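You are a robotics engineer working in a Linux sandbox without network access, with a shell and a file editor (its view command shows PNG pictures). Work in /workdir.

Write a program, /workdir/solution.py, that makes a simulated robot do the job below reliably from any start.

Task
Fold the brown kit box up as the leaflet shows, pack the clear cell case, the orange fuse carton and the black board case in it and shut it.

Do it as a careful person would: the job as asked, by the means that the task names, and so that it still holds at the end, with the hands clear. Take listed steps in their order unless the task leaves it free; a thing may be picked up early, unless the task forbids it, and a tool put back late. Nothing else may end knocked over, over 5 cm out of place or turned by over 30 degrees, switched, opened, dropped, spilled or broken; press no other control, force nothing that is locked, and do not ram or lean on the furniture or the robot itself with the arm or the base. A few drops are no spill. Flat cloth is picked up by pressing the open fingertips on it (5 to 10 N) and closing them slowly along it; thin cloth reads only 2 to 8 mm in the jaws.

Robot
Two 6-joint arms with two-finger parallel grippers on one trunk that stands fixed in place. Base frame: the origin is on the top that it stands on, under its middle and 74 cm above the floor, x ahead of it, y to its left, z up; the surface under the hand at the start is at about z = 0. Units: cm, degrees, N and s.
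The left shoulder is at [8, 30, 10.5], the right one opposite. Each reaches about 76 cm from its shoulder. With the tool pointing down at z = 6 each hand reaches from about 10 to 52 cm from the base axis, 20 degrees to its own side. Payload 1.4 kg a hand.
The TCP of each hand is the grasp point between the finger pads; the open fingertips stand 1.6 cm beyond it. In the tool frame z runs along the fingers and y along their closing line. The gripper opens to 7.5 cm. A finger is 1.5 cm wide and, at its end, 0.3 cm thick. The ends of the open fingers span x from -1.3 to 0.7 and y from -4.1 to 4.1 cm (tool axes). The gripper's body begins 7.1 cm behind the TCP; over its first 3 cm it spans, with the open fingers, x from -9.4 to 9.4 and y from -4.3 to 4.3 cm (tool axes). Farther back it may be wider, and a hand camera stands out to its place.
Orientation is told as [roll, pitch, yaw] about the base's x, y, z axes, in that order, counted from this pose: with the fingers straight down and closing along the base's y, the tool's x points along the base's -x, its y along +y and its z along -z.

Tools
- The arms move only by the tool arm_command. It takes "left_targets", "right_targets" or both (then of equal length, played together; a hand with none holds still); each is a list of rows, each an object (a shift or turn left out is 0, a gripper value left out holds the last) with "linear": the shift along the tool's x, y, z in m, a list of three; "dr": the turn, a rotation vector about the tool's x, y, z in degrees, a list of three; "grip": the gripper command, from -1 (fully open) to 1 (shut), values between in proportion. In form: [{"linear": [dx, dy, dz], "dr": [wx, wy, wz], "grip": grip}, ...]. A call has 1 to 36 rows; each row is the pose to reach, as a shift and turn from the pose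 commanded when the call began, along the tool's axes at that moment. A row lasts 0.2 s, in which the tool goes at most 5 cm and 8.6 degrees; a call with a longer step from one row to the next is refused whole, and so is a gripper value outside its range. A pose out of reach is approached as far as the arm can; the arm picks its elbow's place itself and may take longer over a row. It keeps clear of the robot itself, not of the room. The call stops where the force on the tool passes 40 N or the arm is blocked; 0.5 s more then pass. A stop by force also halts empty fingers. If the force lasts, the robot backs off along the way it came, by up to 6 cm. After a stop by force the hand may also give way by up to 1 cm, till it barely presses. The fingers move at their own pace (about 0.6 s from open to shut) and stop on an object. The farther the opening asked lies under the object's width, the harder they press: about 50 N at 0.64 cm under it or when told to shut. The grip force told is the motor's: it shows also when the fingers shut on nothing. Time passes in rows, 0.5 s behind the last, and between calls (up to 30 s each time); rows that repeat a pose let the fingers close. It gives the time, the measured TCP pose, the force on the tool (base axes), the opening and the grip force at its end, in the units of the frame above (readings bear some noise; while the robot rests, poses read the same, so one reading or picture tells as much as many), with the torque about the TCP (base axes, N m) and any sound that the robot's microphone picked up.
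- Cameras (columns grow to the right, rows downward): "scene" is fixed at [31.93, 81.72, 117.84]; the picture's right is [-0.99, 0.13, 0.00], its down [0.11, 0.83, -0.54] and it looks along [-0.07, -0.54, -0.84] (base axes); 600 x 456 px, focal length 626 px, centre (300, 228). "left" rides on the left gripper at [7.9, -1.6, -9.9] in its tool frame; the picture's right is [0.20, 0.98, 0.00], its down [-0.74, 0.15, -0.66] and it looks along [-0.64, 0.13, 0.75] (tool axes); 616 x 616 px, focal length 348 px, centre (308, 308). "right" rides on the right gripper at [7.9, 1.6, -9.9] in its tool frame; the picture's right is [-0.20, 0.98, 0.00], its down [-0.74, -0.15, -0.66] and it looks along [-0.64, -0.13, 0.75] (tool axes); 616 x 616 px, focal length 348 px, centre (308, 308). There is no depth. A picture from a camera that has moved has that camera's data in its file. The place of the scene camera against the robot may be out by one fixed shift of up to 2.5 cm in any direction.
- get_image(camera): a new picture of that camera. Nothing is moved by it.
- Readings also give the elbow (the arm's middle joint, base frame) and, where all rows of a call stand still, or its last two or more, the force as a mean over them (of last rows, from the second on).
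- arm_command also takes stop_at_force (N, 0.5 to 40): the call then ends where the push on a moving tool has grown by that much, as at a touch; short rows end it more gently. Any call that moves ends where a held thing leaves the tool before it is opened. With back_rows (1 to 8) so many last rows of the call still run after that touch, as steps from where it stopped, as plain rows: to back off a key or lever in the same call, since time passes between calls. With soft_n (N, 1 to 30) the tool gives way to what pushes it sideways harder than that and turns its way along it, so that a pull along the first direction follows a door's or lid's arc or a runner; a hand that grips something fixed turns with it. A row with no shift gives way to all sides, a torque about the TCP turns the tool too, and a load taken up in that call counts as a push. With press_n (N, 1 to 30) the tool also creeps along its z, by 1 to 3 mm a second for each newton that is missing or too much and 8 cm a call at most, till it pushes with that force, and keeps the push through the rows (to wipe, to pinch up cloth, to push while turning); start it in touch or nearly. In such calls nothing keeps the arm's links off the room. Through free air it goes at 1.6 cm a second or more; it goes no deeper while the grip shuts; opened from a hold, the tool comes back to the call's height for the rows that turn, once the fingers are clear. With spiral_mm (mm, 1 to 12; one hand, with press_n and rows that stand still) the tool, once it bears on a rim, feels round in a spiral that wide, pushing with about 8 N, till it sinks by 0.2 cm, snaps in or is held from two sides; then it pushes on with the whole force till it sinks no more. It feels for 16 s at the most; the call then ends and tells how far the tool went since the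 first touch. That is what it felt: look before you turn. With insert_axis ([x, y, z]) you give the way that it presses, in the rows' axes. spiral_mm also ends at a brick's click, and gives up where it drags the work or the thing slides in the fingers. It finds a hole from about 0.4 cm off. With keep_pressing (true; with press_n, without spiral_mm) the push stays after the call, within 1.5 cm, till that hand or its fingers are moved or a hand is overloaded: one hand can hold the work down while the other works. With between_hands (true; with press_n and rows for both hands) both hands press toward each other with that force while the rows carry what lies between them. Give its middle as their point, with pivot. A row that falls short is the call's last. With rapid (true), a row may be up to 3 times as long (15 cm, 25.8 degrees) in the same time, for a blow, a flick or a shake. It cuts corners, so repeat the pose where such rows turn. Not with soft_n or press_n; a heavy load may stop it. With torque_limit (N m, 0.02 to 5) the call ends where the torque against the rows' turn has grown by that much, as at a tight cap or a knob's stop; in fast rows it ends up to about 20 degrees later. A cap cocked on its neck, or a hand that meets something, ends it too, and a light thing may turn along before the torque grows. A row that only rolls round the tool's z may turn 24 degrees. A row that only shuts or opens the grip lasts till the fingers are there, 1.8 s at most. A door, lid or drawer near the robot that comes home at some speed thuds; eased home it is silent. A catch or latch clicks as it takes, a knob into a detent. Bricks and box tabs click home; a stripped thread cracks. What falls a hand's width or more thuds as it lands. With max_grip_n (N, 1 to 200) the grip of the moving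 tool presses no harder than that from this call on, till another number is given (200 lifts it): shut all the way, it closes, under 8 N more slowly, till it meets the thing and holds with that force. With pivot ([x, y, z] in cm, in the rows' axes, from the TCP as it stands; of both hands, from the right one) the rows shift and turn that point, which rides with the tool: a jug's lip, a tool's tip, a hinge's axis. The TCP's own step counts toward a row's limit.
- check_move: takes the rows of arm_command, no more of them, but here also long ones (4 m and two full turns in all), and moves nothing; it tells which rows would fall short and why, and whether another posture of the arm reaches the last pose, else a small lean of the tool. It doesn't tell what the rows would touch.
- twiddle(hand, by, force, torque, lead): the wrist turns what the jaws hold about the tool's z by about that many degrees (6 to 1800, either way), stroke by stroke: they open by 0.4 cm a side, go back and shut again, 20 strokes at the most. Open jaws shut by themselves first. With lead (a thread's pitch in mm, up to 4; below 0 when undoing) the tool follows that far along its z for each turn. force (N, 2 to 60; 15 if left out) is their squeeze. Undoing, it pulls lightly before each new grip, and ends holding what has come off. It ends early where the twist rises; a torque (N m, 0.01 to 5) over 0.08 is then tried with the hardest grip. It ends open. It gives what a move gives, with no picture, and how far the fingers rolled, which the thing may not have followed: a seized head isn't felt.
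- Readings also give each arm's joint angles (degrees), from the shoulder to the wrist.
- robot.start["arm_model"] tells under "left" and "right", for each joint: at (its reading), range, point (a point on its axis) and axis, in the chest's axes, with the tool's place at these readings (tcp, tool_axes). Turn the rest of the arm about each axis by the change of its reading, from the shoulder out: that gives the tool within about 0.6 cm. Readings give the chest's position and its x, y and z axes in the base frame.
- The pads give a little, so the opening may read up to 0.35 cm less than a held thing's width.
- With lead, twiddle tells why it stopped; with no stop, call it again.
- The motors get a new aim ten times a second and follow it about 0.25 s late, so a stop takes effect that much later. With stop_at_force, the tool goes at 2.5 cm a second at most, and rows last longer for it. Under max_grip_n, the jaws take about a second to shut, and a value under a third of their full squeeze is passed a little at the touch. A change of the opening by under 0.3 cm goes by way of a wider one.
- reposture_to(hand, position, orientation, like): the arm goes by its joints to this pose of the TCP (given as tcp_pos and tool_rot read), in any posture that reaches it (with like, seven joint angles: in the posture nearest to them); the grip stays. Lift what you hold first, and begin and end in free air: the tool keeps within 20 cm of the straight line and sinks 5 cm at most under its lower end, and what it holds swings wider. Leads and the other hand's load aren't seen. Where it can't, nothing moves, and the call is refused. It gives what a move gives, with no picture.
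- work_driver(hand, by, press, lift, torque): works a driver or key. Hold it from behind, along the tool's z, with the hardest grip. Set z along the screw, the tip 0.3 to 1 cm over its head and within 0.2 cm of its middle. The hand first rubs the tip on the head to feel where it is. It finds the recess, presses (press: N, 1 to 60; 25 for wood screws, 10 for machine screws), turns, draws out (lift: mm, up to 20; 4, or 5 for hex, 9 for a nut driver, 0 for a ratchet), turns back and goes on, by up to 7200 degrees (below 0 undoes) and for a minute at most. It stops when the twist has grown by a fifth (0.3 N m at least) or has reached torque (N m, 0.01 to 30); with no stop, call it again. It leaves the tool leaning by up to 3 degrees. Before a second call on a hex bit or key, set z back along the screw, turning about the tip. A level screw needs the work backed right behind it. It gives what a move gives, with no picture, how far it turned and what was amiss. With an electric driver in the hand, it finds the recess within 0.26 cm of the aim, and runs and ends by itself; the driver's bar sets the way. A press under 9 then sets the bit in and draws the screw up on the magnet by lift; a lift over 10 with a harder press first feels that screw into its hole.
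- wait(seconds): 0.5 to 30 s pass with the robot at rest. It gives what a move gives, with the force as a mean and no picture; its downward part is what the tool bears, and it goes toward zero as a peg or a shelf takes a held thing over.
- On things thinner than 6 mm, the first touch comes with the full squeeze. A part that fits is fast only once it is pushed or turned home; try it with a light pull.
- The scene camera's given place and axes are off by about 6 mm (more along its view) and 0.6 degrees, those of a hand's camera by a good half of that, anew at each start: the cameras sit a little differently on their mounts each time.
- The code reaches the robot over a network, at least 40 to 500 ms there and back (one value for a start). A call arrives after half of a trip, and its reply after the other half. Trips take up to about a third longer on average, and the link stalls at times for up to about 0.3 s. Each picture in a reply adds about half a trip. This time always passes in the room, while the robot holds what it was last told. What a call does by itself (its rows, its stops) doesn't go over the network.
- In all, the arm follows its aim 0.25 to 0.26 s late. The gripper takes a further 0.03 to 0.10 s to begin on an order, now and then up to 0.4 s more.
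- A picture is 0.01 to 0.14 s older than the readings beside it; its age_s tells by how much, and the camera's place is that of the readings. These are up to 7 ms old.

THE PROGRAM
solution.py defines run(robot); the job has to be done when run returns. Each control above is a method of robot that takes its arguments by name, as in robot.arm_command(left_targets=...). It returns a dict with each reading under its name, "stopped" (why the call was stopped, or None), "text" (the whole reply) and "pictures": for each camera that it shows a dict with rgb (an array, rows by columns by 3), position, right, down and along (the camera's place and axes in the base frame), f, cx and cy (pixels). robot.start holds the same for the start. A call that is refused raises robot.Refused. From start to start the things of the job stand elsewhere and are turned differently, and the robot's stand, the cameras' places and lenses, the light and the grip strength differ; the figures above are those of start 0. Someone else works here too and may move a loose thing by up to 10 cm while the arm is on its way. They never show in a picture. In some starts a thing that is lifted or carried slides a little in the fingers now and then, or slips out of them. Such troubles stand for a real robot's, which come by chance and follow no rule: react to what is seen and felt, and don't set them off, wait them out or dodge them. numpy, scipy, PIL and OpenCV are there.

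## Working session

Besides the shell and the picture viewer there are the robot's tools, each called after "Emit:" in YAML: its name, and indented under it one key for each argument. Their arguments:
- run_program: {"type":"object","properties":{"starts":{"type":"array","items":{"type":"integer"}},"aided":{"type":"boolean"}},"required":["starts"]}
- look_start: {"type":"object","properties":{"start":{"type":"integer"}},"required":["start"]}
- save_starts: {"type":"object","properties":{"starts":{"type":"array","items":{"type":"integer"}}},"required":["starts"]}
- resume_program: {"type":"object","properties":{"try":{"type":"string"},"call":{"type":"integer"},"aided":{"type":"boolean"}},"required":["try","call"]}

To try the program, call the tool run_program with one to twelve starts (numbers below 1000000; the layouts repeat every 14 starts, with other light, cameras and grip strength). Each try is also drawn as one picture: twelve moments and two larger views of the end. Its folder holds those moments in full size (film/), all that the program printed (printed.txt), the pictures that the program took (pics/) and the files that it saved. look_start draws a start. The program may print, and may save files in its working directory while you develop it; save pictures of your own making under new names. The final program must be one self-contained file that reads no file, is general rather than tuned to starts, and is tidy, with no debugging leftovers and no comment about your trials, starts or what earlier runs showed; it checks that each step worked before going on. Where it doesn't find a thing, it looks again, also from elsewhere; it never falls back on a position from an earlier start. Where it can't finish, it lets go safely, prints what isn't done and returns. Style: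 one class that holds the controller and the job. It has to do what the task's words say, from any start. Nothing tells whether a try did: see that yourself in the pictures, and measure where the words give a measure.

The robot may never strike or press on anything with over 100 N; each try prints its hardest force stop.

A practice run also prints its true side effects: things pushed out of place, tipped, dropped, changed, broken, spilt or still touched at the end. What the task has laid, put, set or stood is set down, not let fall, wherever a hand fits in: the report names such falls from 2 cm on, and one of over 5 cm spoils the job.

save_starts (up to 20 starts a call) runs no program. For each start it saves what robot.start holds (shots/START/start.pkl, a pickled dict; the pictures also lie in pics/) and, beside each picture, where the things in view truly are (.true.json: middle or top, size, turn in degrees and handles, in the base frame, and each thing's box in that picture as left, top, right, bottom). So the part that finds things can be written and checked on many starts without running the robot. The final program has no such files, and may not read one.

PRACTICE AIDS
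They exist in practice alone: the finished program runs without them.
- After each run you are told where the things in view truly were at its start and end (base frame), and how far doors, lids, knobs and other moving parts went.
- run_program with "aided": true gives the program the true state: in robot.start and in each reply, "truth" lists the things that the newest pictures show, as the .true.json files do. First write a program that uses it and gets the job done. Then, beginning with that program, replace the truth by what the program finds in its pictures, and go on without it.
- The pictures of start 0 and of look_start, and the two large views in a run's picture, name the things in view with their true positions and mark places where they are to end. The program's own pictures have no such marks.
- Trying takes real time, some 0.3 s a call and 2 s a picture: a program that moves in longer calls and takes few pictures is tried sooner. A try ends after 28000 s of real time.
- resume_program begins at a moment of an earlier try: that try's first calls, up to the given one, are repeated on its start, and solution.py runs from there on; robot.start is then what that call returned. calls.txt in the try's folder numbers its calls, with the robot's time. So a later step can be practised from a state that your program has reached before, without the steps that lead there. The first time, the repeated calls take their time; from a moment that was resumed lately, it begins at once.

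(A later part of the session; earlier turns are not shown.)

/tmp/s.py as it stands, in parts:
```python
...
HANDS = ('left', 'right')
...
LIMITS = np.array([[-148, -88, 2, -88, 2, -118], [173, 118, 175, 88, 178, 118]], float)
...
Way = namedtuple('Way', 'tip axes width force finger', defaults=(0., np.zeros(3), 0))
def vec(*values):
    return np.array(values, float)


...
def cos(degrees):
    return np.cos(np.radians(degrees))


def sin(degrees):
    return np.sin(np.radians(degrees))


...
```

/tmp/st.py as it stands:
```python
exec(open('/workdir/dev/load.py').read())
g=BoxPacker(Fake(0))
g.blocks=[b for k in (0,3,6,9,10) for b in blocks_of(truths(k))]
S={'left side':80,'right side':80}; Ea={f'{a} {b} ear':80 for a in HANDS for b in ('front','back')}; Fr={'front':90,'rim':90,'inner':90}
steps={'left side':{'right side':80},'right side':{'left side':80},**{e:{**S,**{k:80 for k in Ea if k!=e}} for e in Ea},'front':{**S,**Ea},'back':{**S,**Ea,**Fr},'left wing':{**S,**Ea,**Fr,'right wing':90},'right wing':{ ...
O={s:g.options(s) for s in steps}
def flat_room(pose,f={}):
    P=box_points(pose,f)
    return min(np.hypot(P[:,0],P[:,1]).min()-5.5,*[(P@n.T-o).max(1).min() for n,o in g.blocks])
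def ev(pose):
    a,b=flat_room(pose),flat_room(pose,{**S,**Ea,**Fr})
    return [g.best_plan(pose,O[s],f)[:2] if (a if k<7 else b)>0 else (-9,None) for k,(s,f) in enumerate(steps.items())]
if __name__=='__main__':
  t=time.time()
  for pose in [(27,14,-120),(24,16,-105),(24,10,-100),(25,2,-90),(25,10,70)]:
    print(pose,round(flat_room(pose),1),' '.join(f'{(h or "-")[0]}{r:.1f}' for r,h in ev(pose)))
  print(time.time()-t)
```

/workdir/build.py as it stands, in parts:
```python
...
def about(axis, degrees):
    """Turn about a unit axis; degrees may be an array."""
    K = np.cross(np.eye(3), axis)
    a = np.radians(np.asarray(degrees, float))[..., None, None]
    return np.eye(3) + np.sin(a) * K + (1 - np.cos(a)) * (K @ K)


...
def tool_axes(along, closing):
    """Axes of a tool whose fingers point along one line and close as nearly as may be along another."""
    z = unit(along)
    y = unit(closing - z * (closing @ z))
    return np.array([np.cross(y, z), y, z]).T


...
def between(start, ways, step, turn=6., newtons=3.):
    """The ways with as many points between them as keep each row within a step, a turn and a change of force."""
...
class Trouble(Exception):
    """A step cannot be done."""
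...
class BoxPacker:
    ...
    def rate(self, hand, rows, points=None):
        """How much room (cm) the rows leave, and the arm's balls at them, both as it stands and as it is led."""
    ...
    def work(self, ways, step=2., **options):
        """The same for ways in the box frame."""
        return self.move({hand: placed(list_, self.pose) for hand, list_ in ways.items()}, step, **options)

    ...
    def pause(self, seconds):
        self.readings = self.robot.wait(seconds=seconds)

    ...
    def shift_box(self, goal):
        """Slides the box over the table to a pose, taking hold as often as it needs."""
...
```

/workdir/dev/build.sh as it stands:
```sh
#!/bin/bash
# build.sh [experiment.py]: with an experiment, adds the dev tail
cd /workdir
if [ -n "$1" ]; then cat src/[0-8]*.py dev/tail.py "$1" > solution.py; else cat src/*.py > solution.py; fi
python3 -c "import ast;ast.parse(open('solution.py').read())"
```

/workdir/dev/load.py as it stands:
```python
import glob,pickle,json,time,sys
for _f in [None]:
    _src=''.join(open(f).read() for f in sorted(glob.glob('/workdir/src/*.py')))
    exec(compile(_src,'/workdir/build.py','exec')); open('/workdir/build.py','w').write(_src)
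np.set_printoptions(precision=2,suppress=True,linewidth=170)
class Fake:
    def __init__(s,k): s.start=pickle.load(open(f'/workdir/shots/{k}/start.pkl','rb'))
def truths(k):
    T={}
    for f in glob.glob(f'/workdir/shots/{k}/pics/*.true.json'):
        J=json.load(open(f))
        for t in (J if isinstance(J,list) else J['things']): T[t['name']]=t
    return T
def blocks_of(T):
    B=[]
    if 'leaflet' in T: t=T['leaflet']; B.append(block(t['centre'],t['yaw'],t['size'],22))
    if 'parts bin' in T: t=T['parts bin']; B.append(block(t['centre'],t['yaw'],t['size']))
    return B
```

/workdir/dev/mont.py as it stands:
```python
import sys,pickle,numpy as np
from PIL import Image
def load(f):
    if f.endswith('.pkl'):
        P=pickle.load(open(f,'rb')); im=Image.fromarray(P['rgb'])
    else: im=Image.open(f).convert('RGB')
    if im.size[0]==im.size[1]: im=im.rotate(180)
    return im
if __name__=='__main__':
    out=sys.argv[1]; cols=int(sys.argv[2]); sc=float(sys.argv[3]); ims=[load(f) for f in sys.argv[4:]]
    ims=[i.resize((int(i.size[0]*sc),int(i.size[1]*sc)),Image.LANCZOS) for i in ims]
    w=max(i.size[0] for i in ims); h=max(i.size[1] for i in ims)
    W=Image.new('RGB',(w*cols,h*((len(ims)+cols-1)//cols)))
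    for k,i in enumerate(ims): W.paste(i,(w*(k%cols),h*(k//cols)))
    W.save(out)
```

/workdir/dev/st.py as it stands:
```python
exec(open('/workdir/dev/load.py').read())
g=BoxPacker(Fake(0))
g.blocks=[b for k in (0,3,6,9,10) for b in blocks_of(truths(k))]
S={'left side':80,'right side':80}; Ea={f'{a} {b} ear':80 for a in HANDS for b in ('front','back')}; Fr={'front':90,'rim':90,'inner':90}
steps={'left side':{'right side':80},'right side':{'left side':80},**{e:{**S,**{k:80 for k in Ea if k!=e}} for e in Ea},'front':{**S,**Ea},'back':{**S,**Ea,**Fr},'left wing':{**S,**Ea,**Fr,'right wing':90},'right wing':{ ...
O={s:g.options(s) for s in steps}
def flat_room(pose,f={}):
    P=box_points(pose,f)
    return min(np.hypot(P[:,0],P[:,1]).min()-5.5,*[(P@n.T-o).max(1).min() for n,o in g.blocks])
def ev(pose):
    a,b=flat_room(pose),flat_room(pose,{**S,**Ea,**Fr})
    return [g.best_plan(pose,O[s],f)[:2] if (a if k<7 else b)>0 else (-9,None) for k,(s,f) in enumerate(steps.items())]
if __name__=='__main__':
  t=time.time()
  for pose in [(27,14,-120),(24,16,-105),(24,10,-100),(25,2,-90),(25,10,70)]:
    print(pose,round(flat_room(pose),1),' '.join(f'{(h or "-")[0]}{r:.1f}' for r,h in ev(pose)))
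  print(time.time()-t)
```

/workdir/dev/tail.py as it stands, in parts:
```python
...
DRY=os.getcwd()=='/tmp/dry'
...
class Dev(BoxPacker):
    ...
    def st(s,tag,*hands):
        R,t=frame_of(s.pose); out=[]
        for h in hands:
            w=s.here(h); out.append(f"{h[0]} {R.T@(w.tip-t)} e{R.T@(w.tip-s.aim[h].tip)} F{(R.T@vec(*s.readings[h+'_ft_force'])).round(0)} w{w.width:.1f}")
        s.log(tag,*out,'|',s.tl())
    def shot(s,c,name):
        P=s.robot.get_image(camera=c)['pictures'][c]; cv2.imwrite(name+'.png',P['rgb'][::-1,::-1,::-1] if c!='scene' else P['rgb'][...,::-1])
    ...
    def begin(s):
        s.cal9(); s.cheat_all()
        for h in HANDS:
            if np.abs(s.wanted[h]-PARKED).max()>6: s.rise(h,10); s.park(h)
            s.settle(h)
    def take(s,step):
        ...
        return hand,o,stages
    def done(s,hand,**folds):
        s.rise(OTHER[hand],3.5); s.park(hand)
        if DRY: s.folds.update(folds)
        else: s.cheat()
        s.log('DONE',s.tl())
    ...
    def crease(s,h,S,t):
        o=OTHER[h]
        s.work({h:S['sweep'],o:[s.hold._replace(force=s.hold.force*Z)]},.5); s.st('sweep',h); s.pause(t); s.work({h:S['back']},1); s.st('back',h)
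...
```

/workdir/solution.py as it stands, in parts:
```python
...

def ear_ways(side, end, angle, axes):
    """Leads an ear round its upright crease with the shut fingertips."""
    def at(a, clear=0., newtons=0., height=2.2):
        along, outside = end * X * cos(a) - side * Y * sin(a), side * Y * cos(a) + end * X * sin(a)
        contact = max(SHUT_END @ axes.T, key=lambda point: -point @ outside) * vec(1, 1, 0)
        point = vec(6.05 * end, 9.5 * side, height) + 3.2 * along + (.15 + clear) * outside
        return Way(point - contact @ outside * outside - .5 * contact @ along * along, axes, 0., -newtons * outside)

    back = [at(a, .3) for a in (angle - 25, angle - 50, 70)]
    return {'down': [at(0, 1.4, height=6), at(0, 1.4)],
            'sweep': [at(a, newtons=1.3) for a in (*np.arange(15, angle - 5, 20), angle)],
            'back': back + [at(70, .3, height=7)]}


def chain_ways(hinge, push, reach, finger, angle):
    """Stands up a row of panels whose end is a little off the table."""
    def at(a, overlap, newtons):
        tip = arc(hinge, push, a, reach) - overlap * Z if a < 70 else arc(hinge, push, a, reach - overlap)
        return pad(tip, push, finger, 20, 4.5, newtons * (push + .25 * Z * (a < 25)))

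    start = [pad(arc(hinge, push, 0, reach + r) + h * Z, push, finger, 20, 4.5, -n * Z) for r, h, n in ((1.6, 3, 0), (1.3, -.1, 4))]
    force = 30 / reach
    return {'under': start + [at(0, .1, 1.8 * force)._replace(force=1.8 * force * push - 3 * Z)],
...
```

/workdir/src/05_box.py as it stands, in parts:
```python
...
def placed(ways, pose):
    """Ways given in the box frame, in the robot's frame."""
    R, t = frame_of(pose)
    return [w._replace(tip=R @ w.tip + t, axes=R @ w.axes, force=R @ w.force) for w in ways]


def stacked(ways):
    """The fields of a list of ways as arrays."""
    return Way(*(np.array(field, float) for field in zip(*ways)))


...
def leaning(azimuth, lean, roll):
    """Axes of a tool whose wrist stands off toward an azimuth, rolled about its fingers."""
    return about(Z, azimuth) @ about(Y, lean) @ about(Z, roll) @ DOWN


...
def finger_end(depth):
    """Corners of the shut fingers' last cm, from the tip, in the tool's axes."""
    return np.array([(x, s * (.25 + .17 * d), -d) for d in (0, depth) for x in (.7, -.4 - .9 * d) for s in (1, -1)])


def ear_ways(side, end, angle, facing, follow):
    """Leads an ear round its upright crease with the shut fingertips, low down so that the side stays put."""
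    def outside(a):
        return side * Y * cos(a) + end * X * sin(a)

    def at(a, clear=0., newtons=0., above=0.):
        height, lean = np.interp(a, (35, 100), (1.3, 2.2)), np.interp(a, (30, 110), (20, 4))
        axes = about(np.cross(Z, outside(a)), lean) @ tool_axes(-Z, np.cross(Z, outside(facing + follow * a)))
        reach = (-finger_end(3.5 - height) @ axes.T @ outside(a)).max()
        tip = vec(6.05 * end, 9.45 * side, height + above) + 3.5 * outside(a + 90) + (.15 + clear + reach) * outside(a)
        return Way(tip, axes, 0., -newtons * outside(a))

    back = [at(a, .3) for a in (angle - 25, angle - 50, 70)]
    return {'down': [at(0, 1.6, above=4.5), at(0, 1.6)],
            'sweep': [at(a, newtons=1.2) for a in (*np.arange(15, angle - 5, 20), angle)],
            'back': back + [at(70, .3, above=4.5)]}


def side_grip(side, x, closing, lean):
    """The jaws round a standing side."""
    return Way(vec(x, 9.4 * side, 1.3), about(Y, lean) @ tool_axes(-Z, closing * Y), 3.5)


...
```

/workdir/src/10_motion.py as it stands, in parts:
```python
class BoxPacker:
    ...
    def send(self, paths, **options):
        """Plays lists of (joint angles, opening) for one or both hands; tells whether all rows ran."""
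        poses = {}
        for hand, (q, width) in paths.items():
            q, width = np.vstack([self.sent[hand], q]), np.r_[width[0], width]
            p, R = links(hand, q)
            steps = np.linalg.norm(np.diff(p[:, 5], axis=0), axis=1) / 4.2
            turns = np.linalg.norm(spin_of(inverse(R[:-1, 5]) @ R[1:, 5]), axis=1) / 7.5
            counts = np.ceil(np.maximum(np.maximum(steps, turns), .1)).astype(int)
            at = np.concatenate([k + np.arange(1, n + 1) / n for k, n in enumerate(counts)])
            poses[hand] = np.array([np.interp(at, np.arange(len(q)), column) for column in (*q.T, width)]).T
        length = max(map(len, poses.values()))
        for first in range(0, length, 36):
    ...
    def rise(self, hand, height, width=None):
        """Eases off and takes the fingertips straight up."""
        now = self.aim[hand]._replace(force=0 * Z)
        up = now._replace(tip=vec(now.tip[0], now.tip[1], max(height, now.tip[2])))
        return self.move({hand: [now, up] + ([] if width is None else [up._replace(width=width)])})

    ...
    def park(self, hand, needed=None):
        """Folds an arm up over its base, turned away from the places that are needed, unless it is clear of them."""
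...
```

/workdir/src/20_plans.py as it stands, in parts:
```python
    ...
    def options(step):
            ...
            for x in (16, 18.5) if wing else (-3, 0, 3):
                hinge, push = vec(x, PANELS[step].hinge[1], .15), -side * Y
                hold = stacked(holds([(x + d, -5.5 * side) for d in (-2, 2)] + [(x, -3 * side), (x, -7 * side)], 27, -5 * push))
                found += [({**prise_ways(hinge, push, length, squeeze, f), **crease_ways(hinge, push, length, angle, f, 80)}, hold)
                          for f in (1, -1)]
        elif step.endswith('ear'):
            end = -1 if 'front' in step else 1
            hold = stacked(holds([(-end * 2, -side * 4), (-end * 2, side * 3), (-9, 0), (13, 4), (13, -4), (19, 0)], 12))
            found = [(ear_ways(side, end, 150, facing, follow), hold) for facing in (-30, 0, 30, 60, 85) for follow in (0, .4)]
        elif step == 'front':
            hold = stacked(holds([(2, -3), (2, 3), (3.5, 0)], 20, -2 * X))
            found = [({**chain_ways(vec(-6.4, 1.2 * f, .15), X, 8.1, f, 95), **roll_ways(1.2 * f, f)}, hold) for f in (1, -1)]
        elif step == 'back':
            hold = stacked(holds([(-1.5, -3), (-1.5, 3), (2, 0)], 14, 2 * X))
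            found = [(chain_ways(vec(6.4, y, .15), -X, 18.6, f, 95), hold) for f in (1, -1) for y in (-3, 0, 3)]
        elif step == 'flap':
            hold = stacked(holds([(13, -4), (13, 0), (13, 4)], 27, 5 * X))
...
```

```bash
cd /workdir; export OMP_NUM_THREADS=1; python3 - <<'E'
p='src/05_box.py'; s=open(p).read()
old=s[s.index("def ear_ways"):s.index("def side_grip")]
new='''def ear_ways(side, end, angle, facing):
    """Leads an ear round its upright crease with the shut fingertips, at first low down so that the side stays put."""
    def outside(a):
        return side * Y * cos(a) + end * X * sin(a)

    def at(a, clear=0., newtons=0., above=0.):
        height = np.interp(a, (55, 100), (.9, 2.1))
        lean = np.interp(a, (55, 100), (2 + 10 * abs(sin(facing - 30)), 0))
        axes = about(np.cross(Z, outside(30)), lean) @ tool_axes(-Z, np.cross(Z, outside(facing)))
        reach = (-finger_end(3.3 - height) @ axes.T @ outside(a)).max()
        tip = vec(6.05 * end, 9.45 * side, height + above) + 3.4 * outside(a + 90) + (.15 + clear + reach) * outside(a)
        return Way(tip, axes, 0., -newtons * outside(a))

    back = [at(a, .3) for a in (angle - 25, angle - 50, 70)]
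    return {'down': [at(0, 1.6, above=4.5), at(0, 1.6)],
            'sweep': [at(a, newtons=1.2) for a in (*np.arange(15, angle - 5, 20), angle)],
            'back': back + [at(70, .3, above=4.5)]}


'''
s=s.replace(old,new); open(p,'w').write(s)
p='src/20_plans.py'; s=open(p).read()
s=s.replace("(ear_ways(side, end, 150, facing, follow), hold) for facing in (-30, 0, 30, 60, 85) for follow in (0, .4)]","(ear_ways(side, end, 150, facing), hold) for facing in range(-45, 106, 15)]")
open(p,'w').write(s)
E
cat > /tmp/a.py <<'E'
__name__='x'
exec(open('/workdir/dev/st.py').read())
print(list(steps))
for pose in [(24,12,165),(24,12,150),(24,12,135),(21,12,120),(21,12,105),(21,15,90),(24,12,90),(24,15,-105)]:
    t=time.time(); print(pose,round(flat_room(pose),1),' '.join(f'{(h or "-")[0]}{r:.1f}' for r,h in ev(pose)))
pose=(24,12,165)
for e in Ea:
  for h in HANDS: print(e,h,np.array([g.rate(h,stacked(placed([w for s in S_.values() for w in s],pose)))[0].min() for S_,_ in O[e]]).round(1))
E
python3 /tmp/a.py
```

```text
['left side', 'right side', 'left front ear', 'left back ear', 'right front ear', 'right back ear', 'front', 'back', 'left wing', 'right wing', 'flap', 'shut']
(24, 12, 165) 0.5 r1.9 l1.4 l0.1 l1.7 l-0.5 l1.1 --9.0 l-0.6 --9.0 --9.0 --9.0 --9.0
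(24, 12, 150) 2.3 r2.0 l1.0 r1.0 r1.0 --9.0 l2.0 --9.0 --9.0 --9.0 --9.0 --9.0 --9.0
(24, 12, 135) 2.8 r1.7 l0.9 r2.0 r1.5 --9.0 l2.1 --9.0 --9.0 --9.0 --9.0 --9.0 --9.0
(21, 12, 120) 4.4 r0.8 l1.4 r1.9 r0.4 l-0.3 l2.0 r-0.0 --9.0 --9.0 --9.0 --9.0 --9.0
(21, 12, 105) 4.5 r0.5 l1.6 l1.9 --9.0 r-0.3 l1.7 r1.0 --9.0 --9.0 --9.0 --9.0 --9.0
(21, 15, 90) 4.5 l0.2 l1.5 r-0.2 --9.0 r1.9 l0.5 r1.6 l0.1 --9.0 l-0.1 l0.3 --9.0
(24, 12, 90) 2.9 l0.6 l0.6 l1.0 --9.0 --9.0 l-0.3 r0.7 l0.9 --9.0 l-0.4 l0.9 l-0.9
(24, 15, -105) 1.9 l-0.1 --9.0 --9.0 r0.2 --9.0 r2.0 l-0.2 r1.7 r1.6 r-0.5 r1.5 r0.3
left front ear left [ 0.2 -0.  -0.7 -1.  -1.2 -1.1 -2.3 -3.1 -3.4 -3.4 -3.2]
left front ear right [-15.  -20.6 -20.6 -15.1  -9.5  -4.1  -0.4  -0.6  -1.1  -1.1  -1.1]
left back ear left [ 2.9  2.4  2.   1.1 -0.  -1.1 -2.1 -1.9 -2.7 -2.7 -8.2]
left back ear right [ -6.7 -12.2 -17.8 -20.6 -16.5 -11.   -5.6  -1.9  -2.7  -2.7  -2.1]
right front ear left [-8.8 -3.2 -0.5 -1.9 -3.  -3.8 -4.7 -5.  -5.  -5.4 -5.3]
right front ear right [-79.1 -81.4 -81.6 -79.5 -76.  -71.  -73.7 -74.7 -73.8 -71.3 -70.9]
right back ear left [  1.2   1.    0.4   0.1  -1.   -4.9 -11.3 -18.  -20.6 -18.5 -19.5]
right back ear right [-70.7 -72.4 -71.9 -69.1 -64.8 -59.2 -60.6 -60.3 -58.5 -55.4 -54.9]
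```

```bash
cd /workdir; export OMP_NUM_THREADS=1; python3 - <<'E'
p='src/05_box.py'; s=open(p).read()
old=s[s.index("def ear_ways"):s.index("def side_grip")]
new='''def ear_ways(side, end, angle, axes):
    """Leads an ear round its upright crease with the shut fingertips, or None where they would not meet it low down."""
    def outside(a):
        return side * Y * cos(a) + end * X * sin(a)

    def reach(a, depth):
        return (-finger_end(depth) @ axes.T @ outside(a)).max()

    def at(a, clear=0., newtons=0., above=0.):
        height = np.interp(a, (55, 100), (.9, 2.1))
        tip = vec(6.05 * end, 9.45 * side, height + above) + 3.4 * outside(a + 90)
        return Way(tip + (.15 + clear + reach(a, 3.3 - height)) * outside(a), axes, 0., -newtons * outside(a))

    if max(reach(a, 2.4) - reach(a, 0) for a in (15, 40)) > .1:
        return None
    back = [at(a, .3) for a in (angle - 25, angle - 50, 70)]
    return {'down': [at(0, 1.6, above=4), at(0, 1.6)],
            'sweep': [at(a, newtons=1.2) for a in (*np.arange(15, angle - 5, 20), angle)],
            'back': back + [at(70, .3, above=3)]}


'''
s=s.replace(old,new); open(p,'w').write(s)
p='src/20_plans.py'; s=open(p).read()
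s=s.replace("found = [(ear_ways(side, end, 150, facing), hold) for facing in range(-45, 106, 15)]","""sweeps = [ear_ways(side, end, 150, leaning(azimuth, lean, roll - azimuth)) for lean in (4, 12, 20)
                      for azimuth in range(0, 360, 45) for roll in range(0, 360, 20)]
            found = [(stages, hold) for stages in sweeps if stages]""")
open(p,'w').write(s)
E
cat > /tmp/a.py <<'E'
__name__='x'
exec(open('/workdir/dev/st.py').read())
print({k:len(v) for k,v in O.items()})
for pose in [(24,12,165),(24,12,150),(21,12,150),(24,12,135),(21,12,135),(21,12,120),(21,12,105),(21,15,90),(24,12,90),(24,15,-105)]:
    t=time.time(); print(pose,round(flat_room(pose),1),' '.join(f'{(h or "-")[0]}{r:.1f}' for r,h in ev(pose)),round(time.time()-t,1))
E
python3 /tmp/a.py
```

```text
{'left side': 6, 'right side': 6, 'left front ear': 56, 'left back ear': 56, 'right front ear': 56, 'right back ear': 56, 'front': 2, 'back': 6, 'left wing': 4, 'right wing': 4, 'flap': 6, 'shut': 6}
(24, 12, 165) 0.5 r1.9 l1.4 r1.2 l2.0 l-0.5 l1.8 --9.0 l-0.6 --9.0 --9.0 --9.0 --9.0 3.7
(24, 12, 150) 2.3 r2.0 l1.0 l0.6 l1.1 --9.0 l2.0 --9.0 --9.0 --9.0 --9.0 --9.0 --9.0 3.4
(21, 12, 150) 3.3 r2.0 l1.1 l0.7 r-0.7 l0.3 l1.9 --9.0 --9.0 --9.0 --9.0 --9.0 --9.0 3.4
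(24, 12, 135) 2.8 r1.7 l0.9 r2.0 r1.9 l-0.7 l2.1 --9.0 --9.0 --9.0 --9.0 --9.0 --9.0 3.6
(21, 12, 135) 4.6 r0.3 l0.9 r2.0 r1.4 l0.0 l2.0 --9.0 --9.0 --9.0 --9.0 --9.0 --9.0 3.6
(21, 12, 120) 4.4 r0.8 l1.4 l1.7 r0.8 l0.7 l2.0 r-0.0 --9.0 --9.0 --9.0 --9.0 --9.0 3.1
(21, 12, 105) 4.5 r0.5 l1.6 l1.9 --9.0 r0.6 l1.9 r1.0 --9.0 --9.0 --9.0 --9.0 --9.0 2.7
(21, 15, 90) 4.5 l0.2 l1.5 r0.5 --9.0 r1.8 l0.4 r1.6 l0.1 --9.0 l-0.1 l0.3 --9.0 2.6
(24, 12, 90) 2.9 l0.6 l0.6 l1.5 --9.0 r-0.4 l-0.2 r0.7 l0.9 --9.0 l-0.4 l0.9 l-0.9 3.2
(24, 15, -105) 1.9 l-0.1 --9.0 --9.0 r1.3 --9.0 r2.0 l-0.2 r1.7 r1.6 r-0.5 r1.5 r0.3 3.1
```

```bash
cd /workdir; export OMP_NUM_THREADS=1; cat > exp/e6.py <<'E'
@guarded
def run(robot):
    g=Dev(robot); g.begin()
    if DRY: g.pose=vec(23.7,12.9,169); g.folds={'left side':82,'right side':80,'left front ear':90,'left back ear':90}; g.items={}
    def ear(step):
        h,o,S=g.take(step); g.work({h:S['down']}); g.crease(h,S,5.5); g.done(h,**{step:90})
        if g.folds[step]<70: raise Trouble('ear')
    ear('right back ear')
    g.shift_box(vec(21,15,90))
    ear('right front ear')
    g.tip(-1,50,3)
    h,o,S=g.take('front')
    g.work({h:S['under']},1.); g.st('under',h)
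    for w in S['raise']: g.work({h:[w]},.5); g.st('raise',h)
    g.pause(2); g.work({h:S['behind']}); g.st('behind',h)
    for k in ('roll','tuck','pinch'):
        for w in S[k]: g.work({h:[w]},.7); g.st(k,h)
    g.pause(2); g.st('pinched',h); g.work({h:S['off']}); g.done(h)
E
sed -i 's/def done(s,hand,\*\*folds):/def done(s,hand,**folds):/' dev/tail.py
dev/build.sh exp/e6.py; python3 dev/dry.py 9; grep -E "PLAN|DONE|TROU|slide|TIP" /tmp/dry/log.txt | cut -c1-150; sed -n 135,137p runs/030_start9/calls.txt
```

```text
#7 t8 PLAN right back ear 0.7 left x [0.8 0.6 0.1] 0 hold [-2.   4.   0.3] [-0.2  0.  -1. ]
#16 t37 DONE  box[  20.9  -14.1 -131. ]
#16 t37 slide left [ 0.  -9.3  1.7] [ 0.  0. -1.] 17
#24 t53 PLAN right front ear 2.0 right x [0.8 0.6 0.1] 0 hold [13.   4.   0.3] [ 0.   0.2 -1. ]
#33 t85 DONE  box[  20.9  -14.1 -131. ]
#33 t85 TIP 1.8 left [-3.3 -9.4  1.3] [-0.4  0.  -0.9]
#40 t103 DONE  box[  20.9  -14.1 -131. ]
#40 t103 PLAN front 1.7 right x [ 0. -1.  0.] 1 hold [3.5 0.  0.3] [-0.4  0.2 -0.9]
#64 t157 DONE  box[  20.9  -14.1 -131. ]
135 412.9 s arm_command
136 413.1 s get_image
137 419.7 s arm_command
```

Emit:
resume_program:
  try: "030_start9"
  call: 136
  aided: true

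```text
start 9: the program ran to its end; ended at 415 s after 2 calls; force stops 0; side effects: none; picture: runs/031_start9/film.png
truly, at the start (base frame, cm): brown kit box middle [20.9, -14.1, 0.2], turned 139.0 degrees; clear cell case middle [0.9, -11.5, 1.2], turned 148.0 degrees; brown kit box inside top [20.8, -14.3, 0.3], turned 139.0 degrees; orange fuse carton middle [20.2, 21.5, 1.4], turned -114.0 degrees; black board case middle [10.8, -47.2, 1.1], turned 38.0 degrees; parts bin middle [53.5, 35.0, 6.3], turned -90.0 degrees; brown kit box left side middle [29.2, -21.5, 0.2], turned to 0.0 degrees (shut 90.0, open 0.0); brown kit box left front ear middle [34.8, -15.1, 0.2], turned to 0.0 degrees (shut 90.0, open 0.0); brown kit box left back ear middle [23.7, -27.7, 0.2], turned to 0.0 degrees (shut 90.0, open 0.0); leaflet middle [54.7, -15.6, 13.3], turned -85.0 degrees; brown kit box left lid wing middle [17.6, -33.2, 0.2], turned to 0.0 degrees (shut 90.0, open 0.0); brown kit box front wall middle [26.4, -7.8, 0.2], turned to -0.0 degrees (shut 90.0, open 0.0); brown kit box back wall middle [15.3, -20.4, 0.2], turned to -0.0 degrees (shut 90.0, open 0.0); brown kit box wall top middle [27.9, -6.1, 0.2], turned to -0.0 degrees (shut 90.0, open 0.0); brown kit box inner wall middle [29.4, -4.4, 0.2], turned to 0.0 degrees (shut 90.0, open 0.0); brown kit box lid middle [10.2, -26.3, 0.2], turned to -0.0 degrees (shut 90.0, open 0.0)
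truly, at the end (base frame, cm): brown kit box middle [23.7, 12.9, 0.2], turned 79.0 degrees; clear cell case middle [21.6, -48.1, 1.2], turned 30.0 degrees; brown kit box inside top [23.5, 12.9, 0.3], turned 79.0 degrees; orange fuse carton middle [31.6, -42.1, 1.4], turned -180.0 degrees; brown kit box front wall middle [31.9, 11.3, 0.2], turned to -0.0 degrees (shut 90.0, open 0.0); brown kit box wall top middle [34.1, 10.8, 0.2], turned to 0.3 degrees (shut 90.0, open 0.0); brown kit box inner wall middle [36.4, 10.4, 0.2], turned to 0.1 degrees (shut 90.0, open 0.0); brown kit box left front ear middle [28.2, 4.8, 2.5], turned to 91.8 degrees (shut 90.0, open 0.0); brown kit box left side middle [21.9, 3.6, 2.1], turned to 80.9 degrees (shut 90.0, open 0.0); brown kit box left back ear middle [16.3, 6.9, 2.4], turned to 89.5 degrees (shut 90.0, open 0.0); brown kit box back wall middle [15.5, 14.5, 0.2], turned to 0.0 degrees (shut 90.0, open 0.0); brown kit box lid middle [7.8, 16.0, 0.2], turned to 0.0 degrees (shut 90.0, open 0.0); brown kit box right lid wing middle [9.5, 26.0, 0.2], turned to 0.3 degrees (shut 90.0, open 0.0); brown kit box left lid wing middle [5.6, 6.1, 0.2], turned to 0.6 degrees (shut 90.0, open 0.0); parts bin middle [53.5, 35.0, 6.3], turned -90.0 degrees; leaflet middle [54.9, -15.6, 13.3], turned -86.0 degrees
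truly, parts that move: brown kit box left side turns from 90 (shut) to 0 (open) degrees: 0 at the start, 0 to 85.5 on the way, 80.9 at the end; brown kit box left front ear turns from 90 (shut) to 0 (open) degrees: 0 at the start, 0 to 91.8 on the way, 91.8 at the end; brown kit box left back ear turns from 90 (shut) to 0 (open) degrees: 0 at the start, -0.8 to 153.1 on the way, 89.5 at the end; brown kit box left lid wing turns from 90 (shut) to 0 (open) degrees: 0 at the start, 0 to 0.6 on the way, 0.6 at the end; brown kit box front wall turns from 90 (shut) to 0 (open) degrees: -0 at the start, -0.7 to 0.1 on the way, -0 at the end; brown kit box back wall turns from 90 (shut) to 0 (open) degrees: -0 at the start, -0.1 to 0.2 on the way, 0 at the end; brown kit box wall top turns from 90 (shut) to 0 (open) degrees: -0 at the start, -0 to 0.3 on the way, 0.3 at the end; brown kit box inner wall turns from 90 (shut) to 0 (open) degrees: 0 at the start, 0 to 0.1 on the way, 0.1 at the end
TROUBLE move failed
```

```bash
cd /workdir; d=$(ls -d runs/* | tail -1); cut -c1-400 $d/log.txt
```

```text
#2 t415     ! None ['left hand out of reach, approached as far as the arm can: row 5 (row 5: joint 4 at its end (1 is at the shoulder); short by 0.4 cm and 0.0 degrees)']
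#2 t415 FAILED {'left': (array([ 25.8,  21.9,  96.7,  73. ,  85.2, 103.7]), array([ 25.5,  19.3,  83.6,  88.2,  85.3, 103.3]))} LFE=92 RS=80 LS=81 LBE=90 box[ 23.7  12.9 169. ]
TROUBLE move failed
```

```bash
cd /workdir; export OMP_NUM_THREADS=1; python3 - <<'E'
p='src/10_motion.py'; s=open(p).read()
s=s.replace("q, width = np.vstack([self.sent[hand], q]), np.r_[width[0], width]","q, width = np.vstack([self.sent[hand], np.clip(q, LIMITS[0] + .7, LIMITS[1] - .7)]), np.r_[width[0], width]")
open(p,'w').write(s)
p='dev/tail.py'; s=open(p).read()
s=s.replace("s.rise(h,10); s.park(h)","s.rise(h,10 if s.robot.time<5 else 3); s.park(h)")
open(p,'w').write(s)
E
dev/build.sh exp/e6.py; python3 dev/dry.py 9; tail -1 /tmp/dry/log.txt
```

```text
#64 t157 DONE  box[  20.9  -14.1 -131. ]
```

Emit:
resume_program:
  try: "030_start9"
  call: 136
  aided: true

```text
start 9: the program ran to its end; ended at 452 s after 15 calls; force stops 0; side effects: none; picture: runs/032_start9/film.png
truly, at the start (base frame, cm): brown kit box middle [20.9, -14.1, 0.2], turned 139.0 degrees; clear cell case middle [0.9, -11.5, 1.2], turned 148.0 degrees; brown kit box inside top [20.8, -14.3, 0.3], turned 139.0 degrees; orange fuse carton middle [20.2, 21.5, 1.4], turned -114.0 degrees; black board case middle [10.8, -47.2, 1.1], turned 38.0 degrees; parts bin middle [53.5, 35.0, 6.3], turned -90.0 degrees; brown kit box left side middle [29.2, -21.5, 0.2], turned to 0.0 degrees (shut 90.0, open 0.0); brown kit box left front ear middle [34.8, -15.1, 0.2], turned to 0.0 degrees (shut 90.0, open 0.0); brown kit box left back ear middle [23.7, -27.7, 0.2], turned to 0.0 degrees (shut 90.0, open 0.0); leaflet middle [54.7, -15.6, 13.3], turned -85.0 degrees; brown kit box left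 lid wing middle [17.6, -33.2, 0.2], turned to 0.0 degrees (shut 90.0, open 0.0); brown kit box front wall middle [26.4, -7.8, 0.2], turned to -0.0 degrees (shut 90.0, open 0.0); brown kit box back wall middle [15.3, -20.4, 0.2], turned to -0.0 degrees (shut 90.0, open 0.0); brown kit box wall top middle [27.9, -6.1, 0.2], turned to -0.0 degrees (shut 90.0, open 0.0); brown kit box inner wall middle [29.4, -4.4, 0.2], turned to 0.0 degrees (shut 90.0, open 0.0); brown kit box lid middle [10.2, -26.3, 0.2], turned to -0.0 degrees (shut 90.0, open 0.0)
truly, at the end (base frame, cm): brown kit box middle [24.6, 12.4, 0.2], turned 76.0 degrees; clear cell case middle [21.6, -48.1, 1.2], turned 30.0 degrees; brown kit box inside top [24.4, 12.4, 0.3], turned 76.0 degrees; black board case middle [10.8, -47.2, 1.1], turned 38.0 degrees; brown kit box left front ear middle [28.6, 4.1, 2.5], turned to 91.7 degrees (shut 90.0, open 0.0); brown kit box left side middle [22.2, 3.2, 2.1], turned to 80.9 degrees (shut 90.0, open 0.0); brown kit box left back ear middle [16.9, 6.9, 2.4], turned to 89.5 degrees (shut 90.0, open 0.0); brown kit box front wall middle [32.7, 10.3, 0.2], turned to 0.5 degrees (shut 90.0, open 0.0); brown kit box wall top middle [34.9, 9.7, 0.2], turned to 0.3 degrees (shut 90.0, open 0.0); brown kit box back wall middle [16.4, 14.5, 0.2], turned to 0.0 degrees (shut 90.0, open 0.0); brown kit box inner wall middle [37.1, 9.2, 0.2], turned to 0.1 degrees (shut 90.0, open 0.0); brown kit box right side middle [26.9, 21.6, 2.1], turned to 80.0 degrees (shut 90.0, open 0.0); brown kit box right front ear middle [35.2, 19.5, 2.1], turned to -1.2 degrees (shut 90.0, open 0.0); brown kit box right back ear middle [18.8, 22.8, 2.2], turned to 21.1 degrees (shut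 90.0, open 0.0); brown kit box lid middle [8.8, 16.4, 0.2], turned to 0.4 degrees (shut 90.0, open 0.0); brown kit box left lid wing middle [6.1, 6.7, 0.2], turned to 0.6 degrees (shut 90.0, open 0.0)
truly, parts that move: brown kit box left side turns from 90 (shut) to 0 (open) degrees: 0 at the start, 0 to 80.9 on the way, 80.9 at the end; brown kit box left front ear turns from 90 (shut) to 0 (open) degrees: 0 at the start, 0 to 91.8 on the way, 91.7 at the end; brown kit box left back ear turns from 90 (shut) to 0 (open) degrees: 0 at the start, 0 to 89.5 on the way, 89.5 at the end; brown kit box left lid wing turns from 90 (shut) to 0 (open) degrees: 0 at the start, 0 to 0.6 on the way, 0.6 at the end; brown kit box front wall turns from 90 (shut) to 0 (open) degrees: -0 at the start, -0 to 0.5 on the way, 0.5 at the end; brown kit box back wall turns from 90 (shut) to 0 (open) degrees: -0 at the start, -0.8 to 0.1 on the way, 0 at the end; brown kit box wall top turns from 90 (shut) to 0 (open) degrees: -0 at the start, -0 to 0.3 on the way, 0.3 at the end; brown kit box inner wall turns from 90 (shut) to 0 (open) degrees: 0 at the start, 0 to 0.1 on the way, 0.1 at the end
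TROUBLE ear
```

```bash
cd /workdir; d=$(ls -d runs/* | tail -1); cut -c1-250 $d/log.txt
```

```text
#5 t422 PLAN right back ear 0.7 left x [0.8 0.6 0.1] 0 hold [-2.   4.   0.3] [-0.2  0.  -1. ]
#7 t429 hold r [-1.9  4.1  0.3] e[ 0.1  0.1 -0. ] F[-2. -4. 16.] w0.0 | LFE=92 RS=80 LS=81 LBE=90 box[ 23.7  12.9 169. ]
#10 t438 sweep l [ 7.2 -7.6  1.5] e[ 3.1 -1.5 -0.6] F[ 8. -5.  1.] w0.0 | RS=94 RBE=41 box[ 24.8  12.6 164. ]
#12 t447 back l [ 9.1 -6.9  4.4] e[0.1 0.  0.1] F[-2.  0. -3.] w0.0 | RS=80 RBE=21 box[ 24.6  12.4 166. ]
#15 t452 DONE  box[ 24.6  12.4 166. ]
TROUBLE ear
```

```bash
cd /workdir; export OMP_NUM_THREADS=1; cat > exp/e7.py <<'E'
@guarded
def run(robot):
    g=Dev(robot); g.begin()
    h,o,S=g.take('right back ear'); g.work({h:S['down']}); g.st('down',h); g.shot(h,'a0')
    rows=between(S['down'][-1],S['sweep'][:5],.6)
    for k,w in enumerate(rows):
        g.work({h:[w]},.5); g.st('sweep',h)
        if k in (4,7): g.shot(h,f'a{k}')
E
dev/build.sh exp/e7.py
```

```text
(no output)
```

Emit:
resume_program:
  try: "030_start9"
  call: 136
  aided: true

```text
start 9: the program ran to its end; ended at 448 s after 26 calls; force stops 0; side effects: kit box is still touched; kit box right side is still touched; picture: runs/033_start9/film.png
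truly, at the start (base frame, cm): brown kit box middle [20.9, -14.1, 0.2], turned 139.0 degrees; clear cell case middle [0.9, -11.5, 1.2], turned 148.0 degrees; brown kit box inside top [20.8, -14.3, 0.3], turned 139.0 degrees; orange fuse carton middle [20.2, 21.5, 1.4], turned -114.0 degrees; black board case middle [10.8, -47.2, 1.1], turned 38.0 degrees; parts bin middle [53.5, 35.0, 6.3], turned -90.0 degrees; brown kit box left side middle [29.2, -21.5, 0.2], turned to 0.0 degrees (shut 90.0, open 0.0); brown kit box left front ear middle [34.8, -15.1, 0.2], turned to 0.0 degrees (shut 90.0, open 0.0); brown kit box left back ear middle [23.7, -27.7, 0.2], turned to 0.0 degrees (shut 90.0, open 0.0); leaflet middle [54.7, -15.6, 13.3], turned -85.0 degrees; brown kit box left lid wing middle [17.6, -33.2, 0.2], turned to 0.0 degrees (shut 90.0, open 0.0); brown kit box front wall middle [26.4, -7.8, 0.2], turned to -0.0 degrees (shut 90.0, open 0.0); brown kit box back wall middle [15.3, -20.4, 0.2], turned to -0.0 degrees (shut 90.0, open 0.0); brown kit box wall top middle [27.9, -6.1, 0.2], turned to -0.0 degrees (shut 90.0, open 0.0); brown kit box inner wall middle [29.4, -4.4, 0.2], turned to 0.0 degrees (shut 90.0, open 0.0); brown kit box lid middle [10.2, -26.3, 0.2], turned to -0.0 degrees (shut 90.0, open 0.0)
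truly, at the end (base frame, cm): brown kit box middle [23.7, 12.9, 0.2], turned 79.0 degrees; clear cell case middle [21.6, -48.1, 1.2], turned 30.0 degrees; brown kit box inside top [23.5, 12.9, 0.3], turned 79.0 degrees; black board case middle [10.8, -47.2, 1.1], turned 38.0 degrees; brown kit box right back ear middle [17.5, 21.9, 2.0], turned to 38.5 degrees (shut 90.0, open 0.0); brown kit box left front ear middle [28.2, 4.8, 2.5], turned to 91.7 degrees (shut 90.0, open 0.0); brown kit box left side middle [21.9, 3.6, 2.1], turned to 80.9 degrees (shut 90.0, open 0.0); brown kit box front wall middle [31.9, 11.3, 0.2], turned to 0.2 degrees (shut 90.0, open 0.0); brown kit box back wall middle [15.5, 14.5, 0.2], turned to -0.5 degrees (shut 90.0, open 0.0); brown kit box right lid wing middle [9.5, 26.0, 0.2], turned to 0.3 degrees (shut 90.0, open 0.0); brown kit box left back ear middle [16.3, 6.9, 2.4], turned to 89.5 degrees (shut 90.0, open 0.0); brown kit box right side middle [25.4, 21.7, 2.1], turned to 94.7 degrees (shut 90.0, open 0.0); brown kit box wall top middle [34.2, 10.8, 0.2], turned to 0.3 degrees (shut 90.0, open 0.0); brown kit box lid middle [7.8, 16.0, 0.2], turned to 0.5 degrees (shut 90.0, open 0.0); brown kit box inner wall middle [36.4, 10.4, 0.2], turned to 0.1 degrees (shut 90.0, open 0.0); brown kit box right front ear middle [33.8, 20.1, 2.1], turned to -1.2 degrees (shut 90.0, open 0.0)
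truly, parts that move: brown kit box left side turns from 90 (shut) to 0 (open) degrees: 0 at the start, 0 to 80.9 on the way, 80.9 at the end; brown kit box left front ear turns from 90 (shut) to 0 (open) degrees: 0 at the start, 0 to 91.8 on the way, 91.7 at the end; brown kit box left back ear turns from 90 (shut) to 0 (open) degrees: 0 at the start, 0 to 89.5 on the way, 89.5 at the end; brown kit box left lid wing turns from 90 (shut) to 0 (open) degrees: 0 at the start, 0 to 0.6 on the way, 0.6 at the end; brown kit box front wall turns from 90 (shut) to 0 (open) degrees: -0 at the start, -0 to 0.2 on the way, 0.2 at the end; brown kit box back wall turns from 90 (shut) to 0 (open) degrees: -0 at the start, -0.5 to 0.1 on the way, -0.5 at the end; brown kit box wall top turns from 90 (shut) to 0 (open) degrees: -0 at the start, -0 to 0.3 on the way, 0.3 at the end; brown kit box inner wall turns from 90 (shut) to 0 (open) degrees: 0 at the start, 0 to 0.1 on the way, 0.1 at the end
```

```bash
cd /workdir; d=$(ls -d runs/* | tail -1); cut -c1-250 $d/log.txt; python3 dev/mont.py /tmp/v.png 3 0.7 $d/a0.png $d/a4.png $d/a7.png
```

```text
#5 t422 PLAN right back ear 0.7 left x [0.8 0.6 0.1] 0 hold [-2.   4.   0.3] [-0.2  0.  -1. ]
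#7 t429 hold r [-1.9  4.1  0.3] e[ 0.1  0.1 -0. ] F[-2. -3. 15.] w0.0 | LFE=92 RS=80 LS=81 LBE=90 box[ 23.7  12.9 169. ]
#9 t433 down l [  9.5 -11.8   0.8] e[ 0.1  0.  -0.1] F[-1.  2.  2.] w0.0 |  box[ 23.7  12.9 169. ]
#11 t435 sweep l [  9.5 -11.2   0.9] e[ 0.1  0.1 -0. ] F[-2. -2.  1.] w0.0 |  box[ 23.7  12.9 169. ]
#12 t436 sweep l [  9.4 -10.6   0.9] e[-0.1  0.1 -0. ] F[-2. -2.  1.] w0.0 |  box[ 23.7  12.9 169. ]
#13 t437 sweep l [  9.4 -10.1   0.9] e[-0.1  0.2  0. ] F[-3. -4. -1.] w0.0 |  box[ 23.7  12.9 169. ]
#14 t438 sweep l [ 9.3 -9.6  1. ] e[-0.2  0.1  0.1] F[-1. -4.  3.] w0.0 | RBE=7 box[ 23.7  12.9 169. ]
#15 t439 sweep l [ 9.3 -8.9  1.1] e[-0.2  0.3  0.2] F[-2. -5.  2.] w0.0 | RS=85 RBE=14 box[ 23.7  12.9 169. ]
#17 t440 sweep l [ 9.2 -8.4  1.1] e[-0.2  0.4  0.2] F[-0. -4.  0.] w0.0 | RBE=22 box[ 23.7  12.9 169. ]
#18 t441 sweep l [ 9. -8.  1.] e[-0.2  0.3  0.1] F[ 1. -3.  1.] w0.0 | RS=88 RBE=29 box[ 23.7  12.9 169. ]
#19 t442 sweep l [ 9.  -7.6  0.9] e[-0.1  0.3 -0. ] F[4. 1. 1.] w0.0 | RS=90 RBE=34 box[ 23.7  12.9 169. ]
#21 t444 sweep l [ 9.  -7.2  0.8] e[ 0.   0.1 -0.1] F[ 1. -4. -3.] w0.0 | RS=92 RBE=38 box[ 23.7  12.9 169. ]
#22 t444 sweep l [ 9.  -7.1  0.9] e[ 0.2 -0.1 -0.3] F[ 5. -3. -3.] w0.0 |  box[ 23.7  12.9 169. ]
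#23 t445 sweep l [ 9.  -7.1  1. ] e[ 0.4 -0.5 -0.4] F[ 5. -6. -3.] w0.0 |  box[ 23.7  12.9 169. ]
#24 t446 sweep l [ 9.  -7.1  1. ] e[ 0.8 -0.7 -0.6] F[ 4. -3. -3.] w0.0 |  box[ 23.7  12.9 169. ]
#25 t447 sweep l [ 9.  -7.1  1.1] e[ 1.2 -0.9 -0.7] F[ 9. -7. -3.] w0.0 | RS=94 box[ 23.7  12.9 169. ]
#26 t448 sweep l [ 9.  -7.1  1.1] e[ 1.5 -1.2 -0.8] F[ 5. -8. -3.] w0.0 |  box[ 23.7  12.9 169. ]
```

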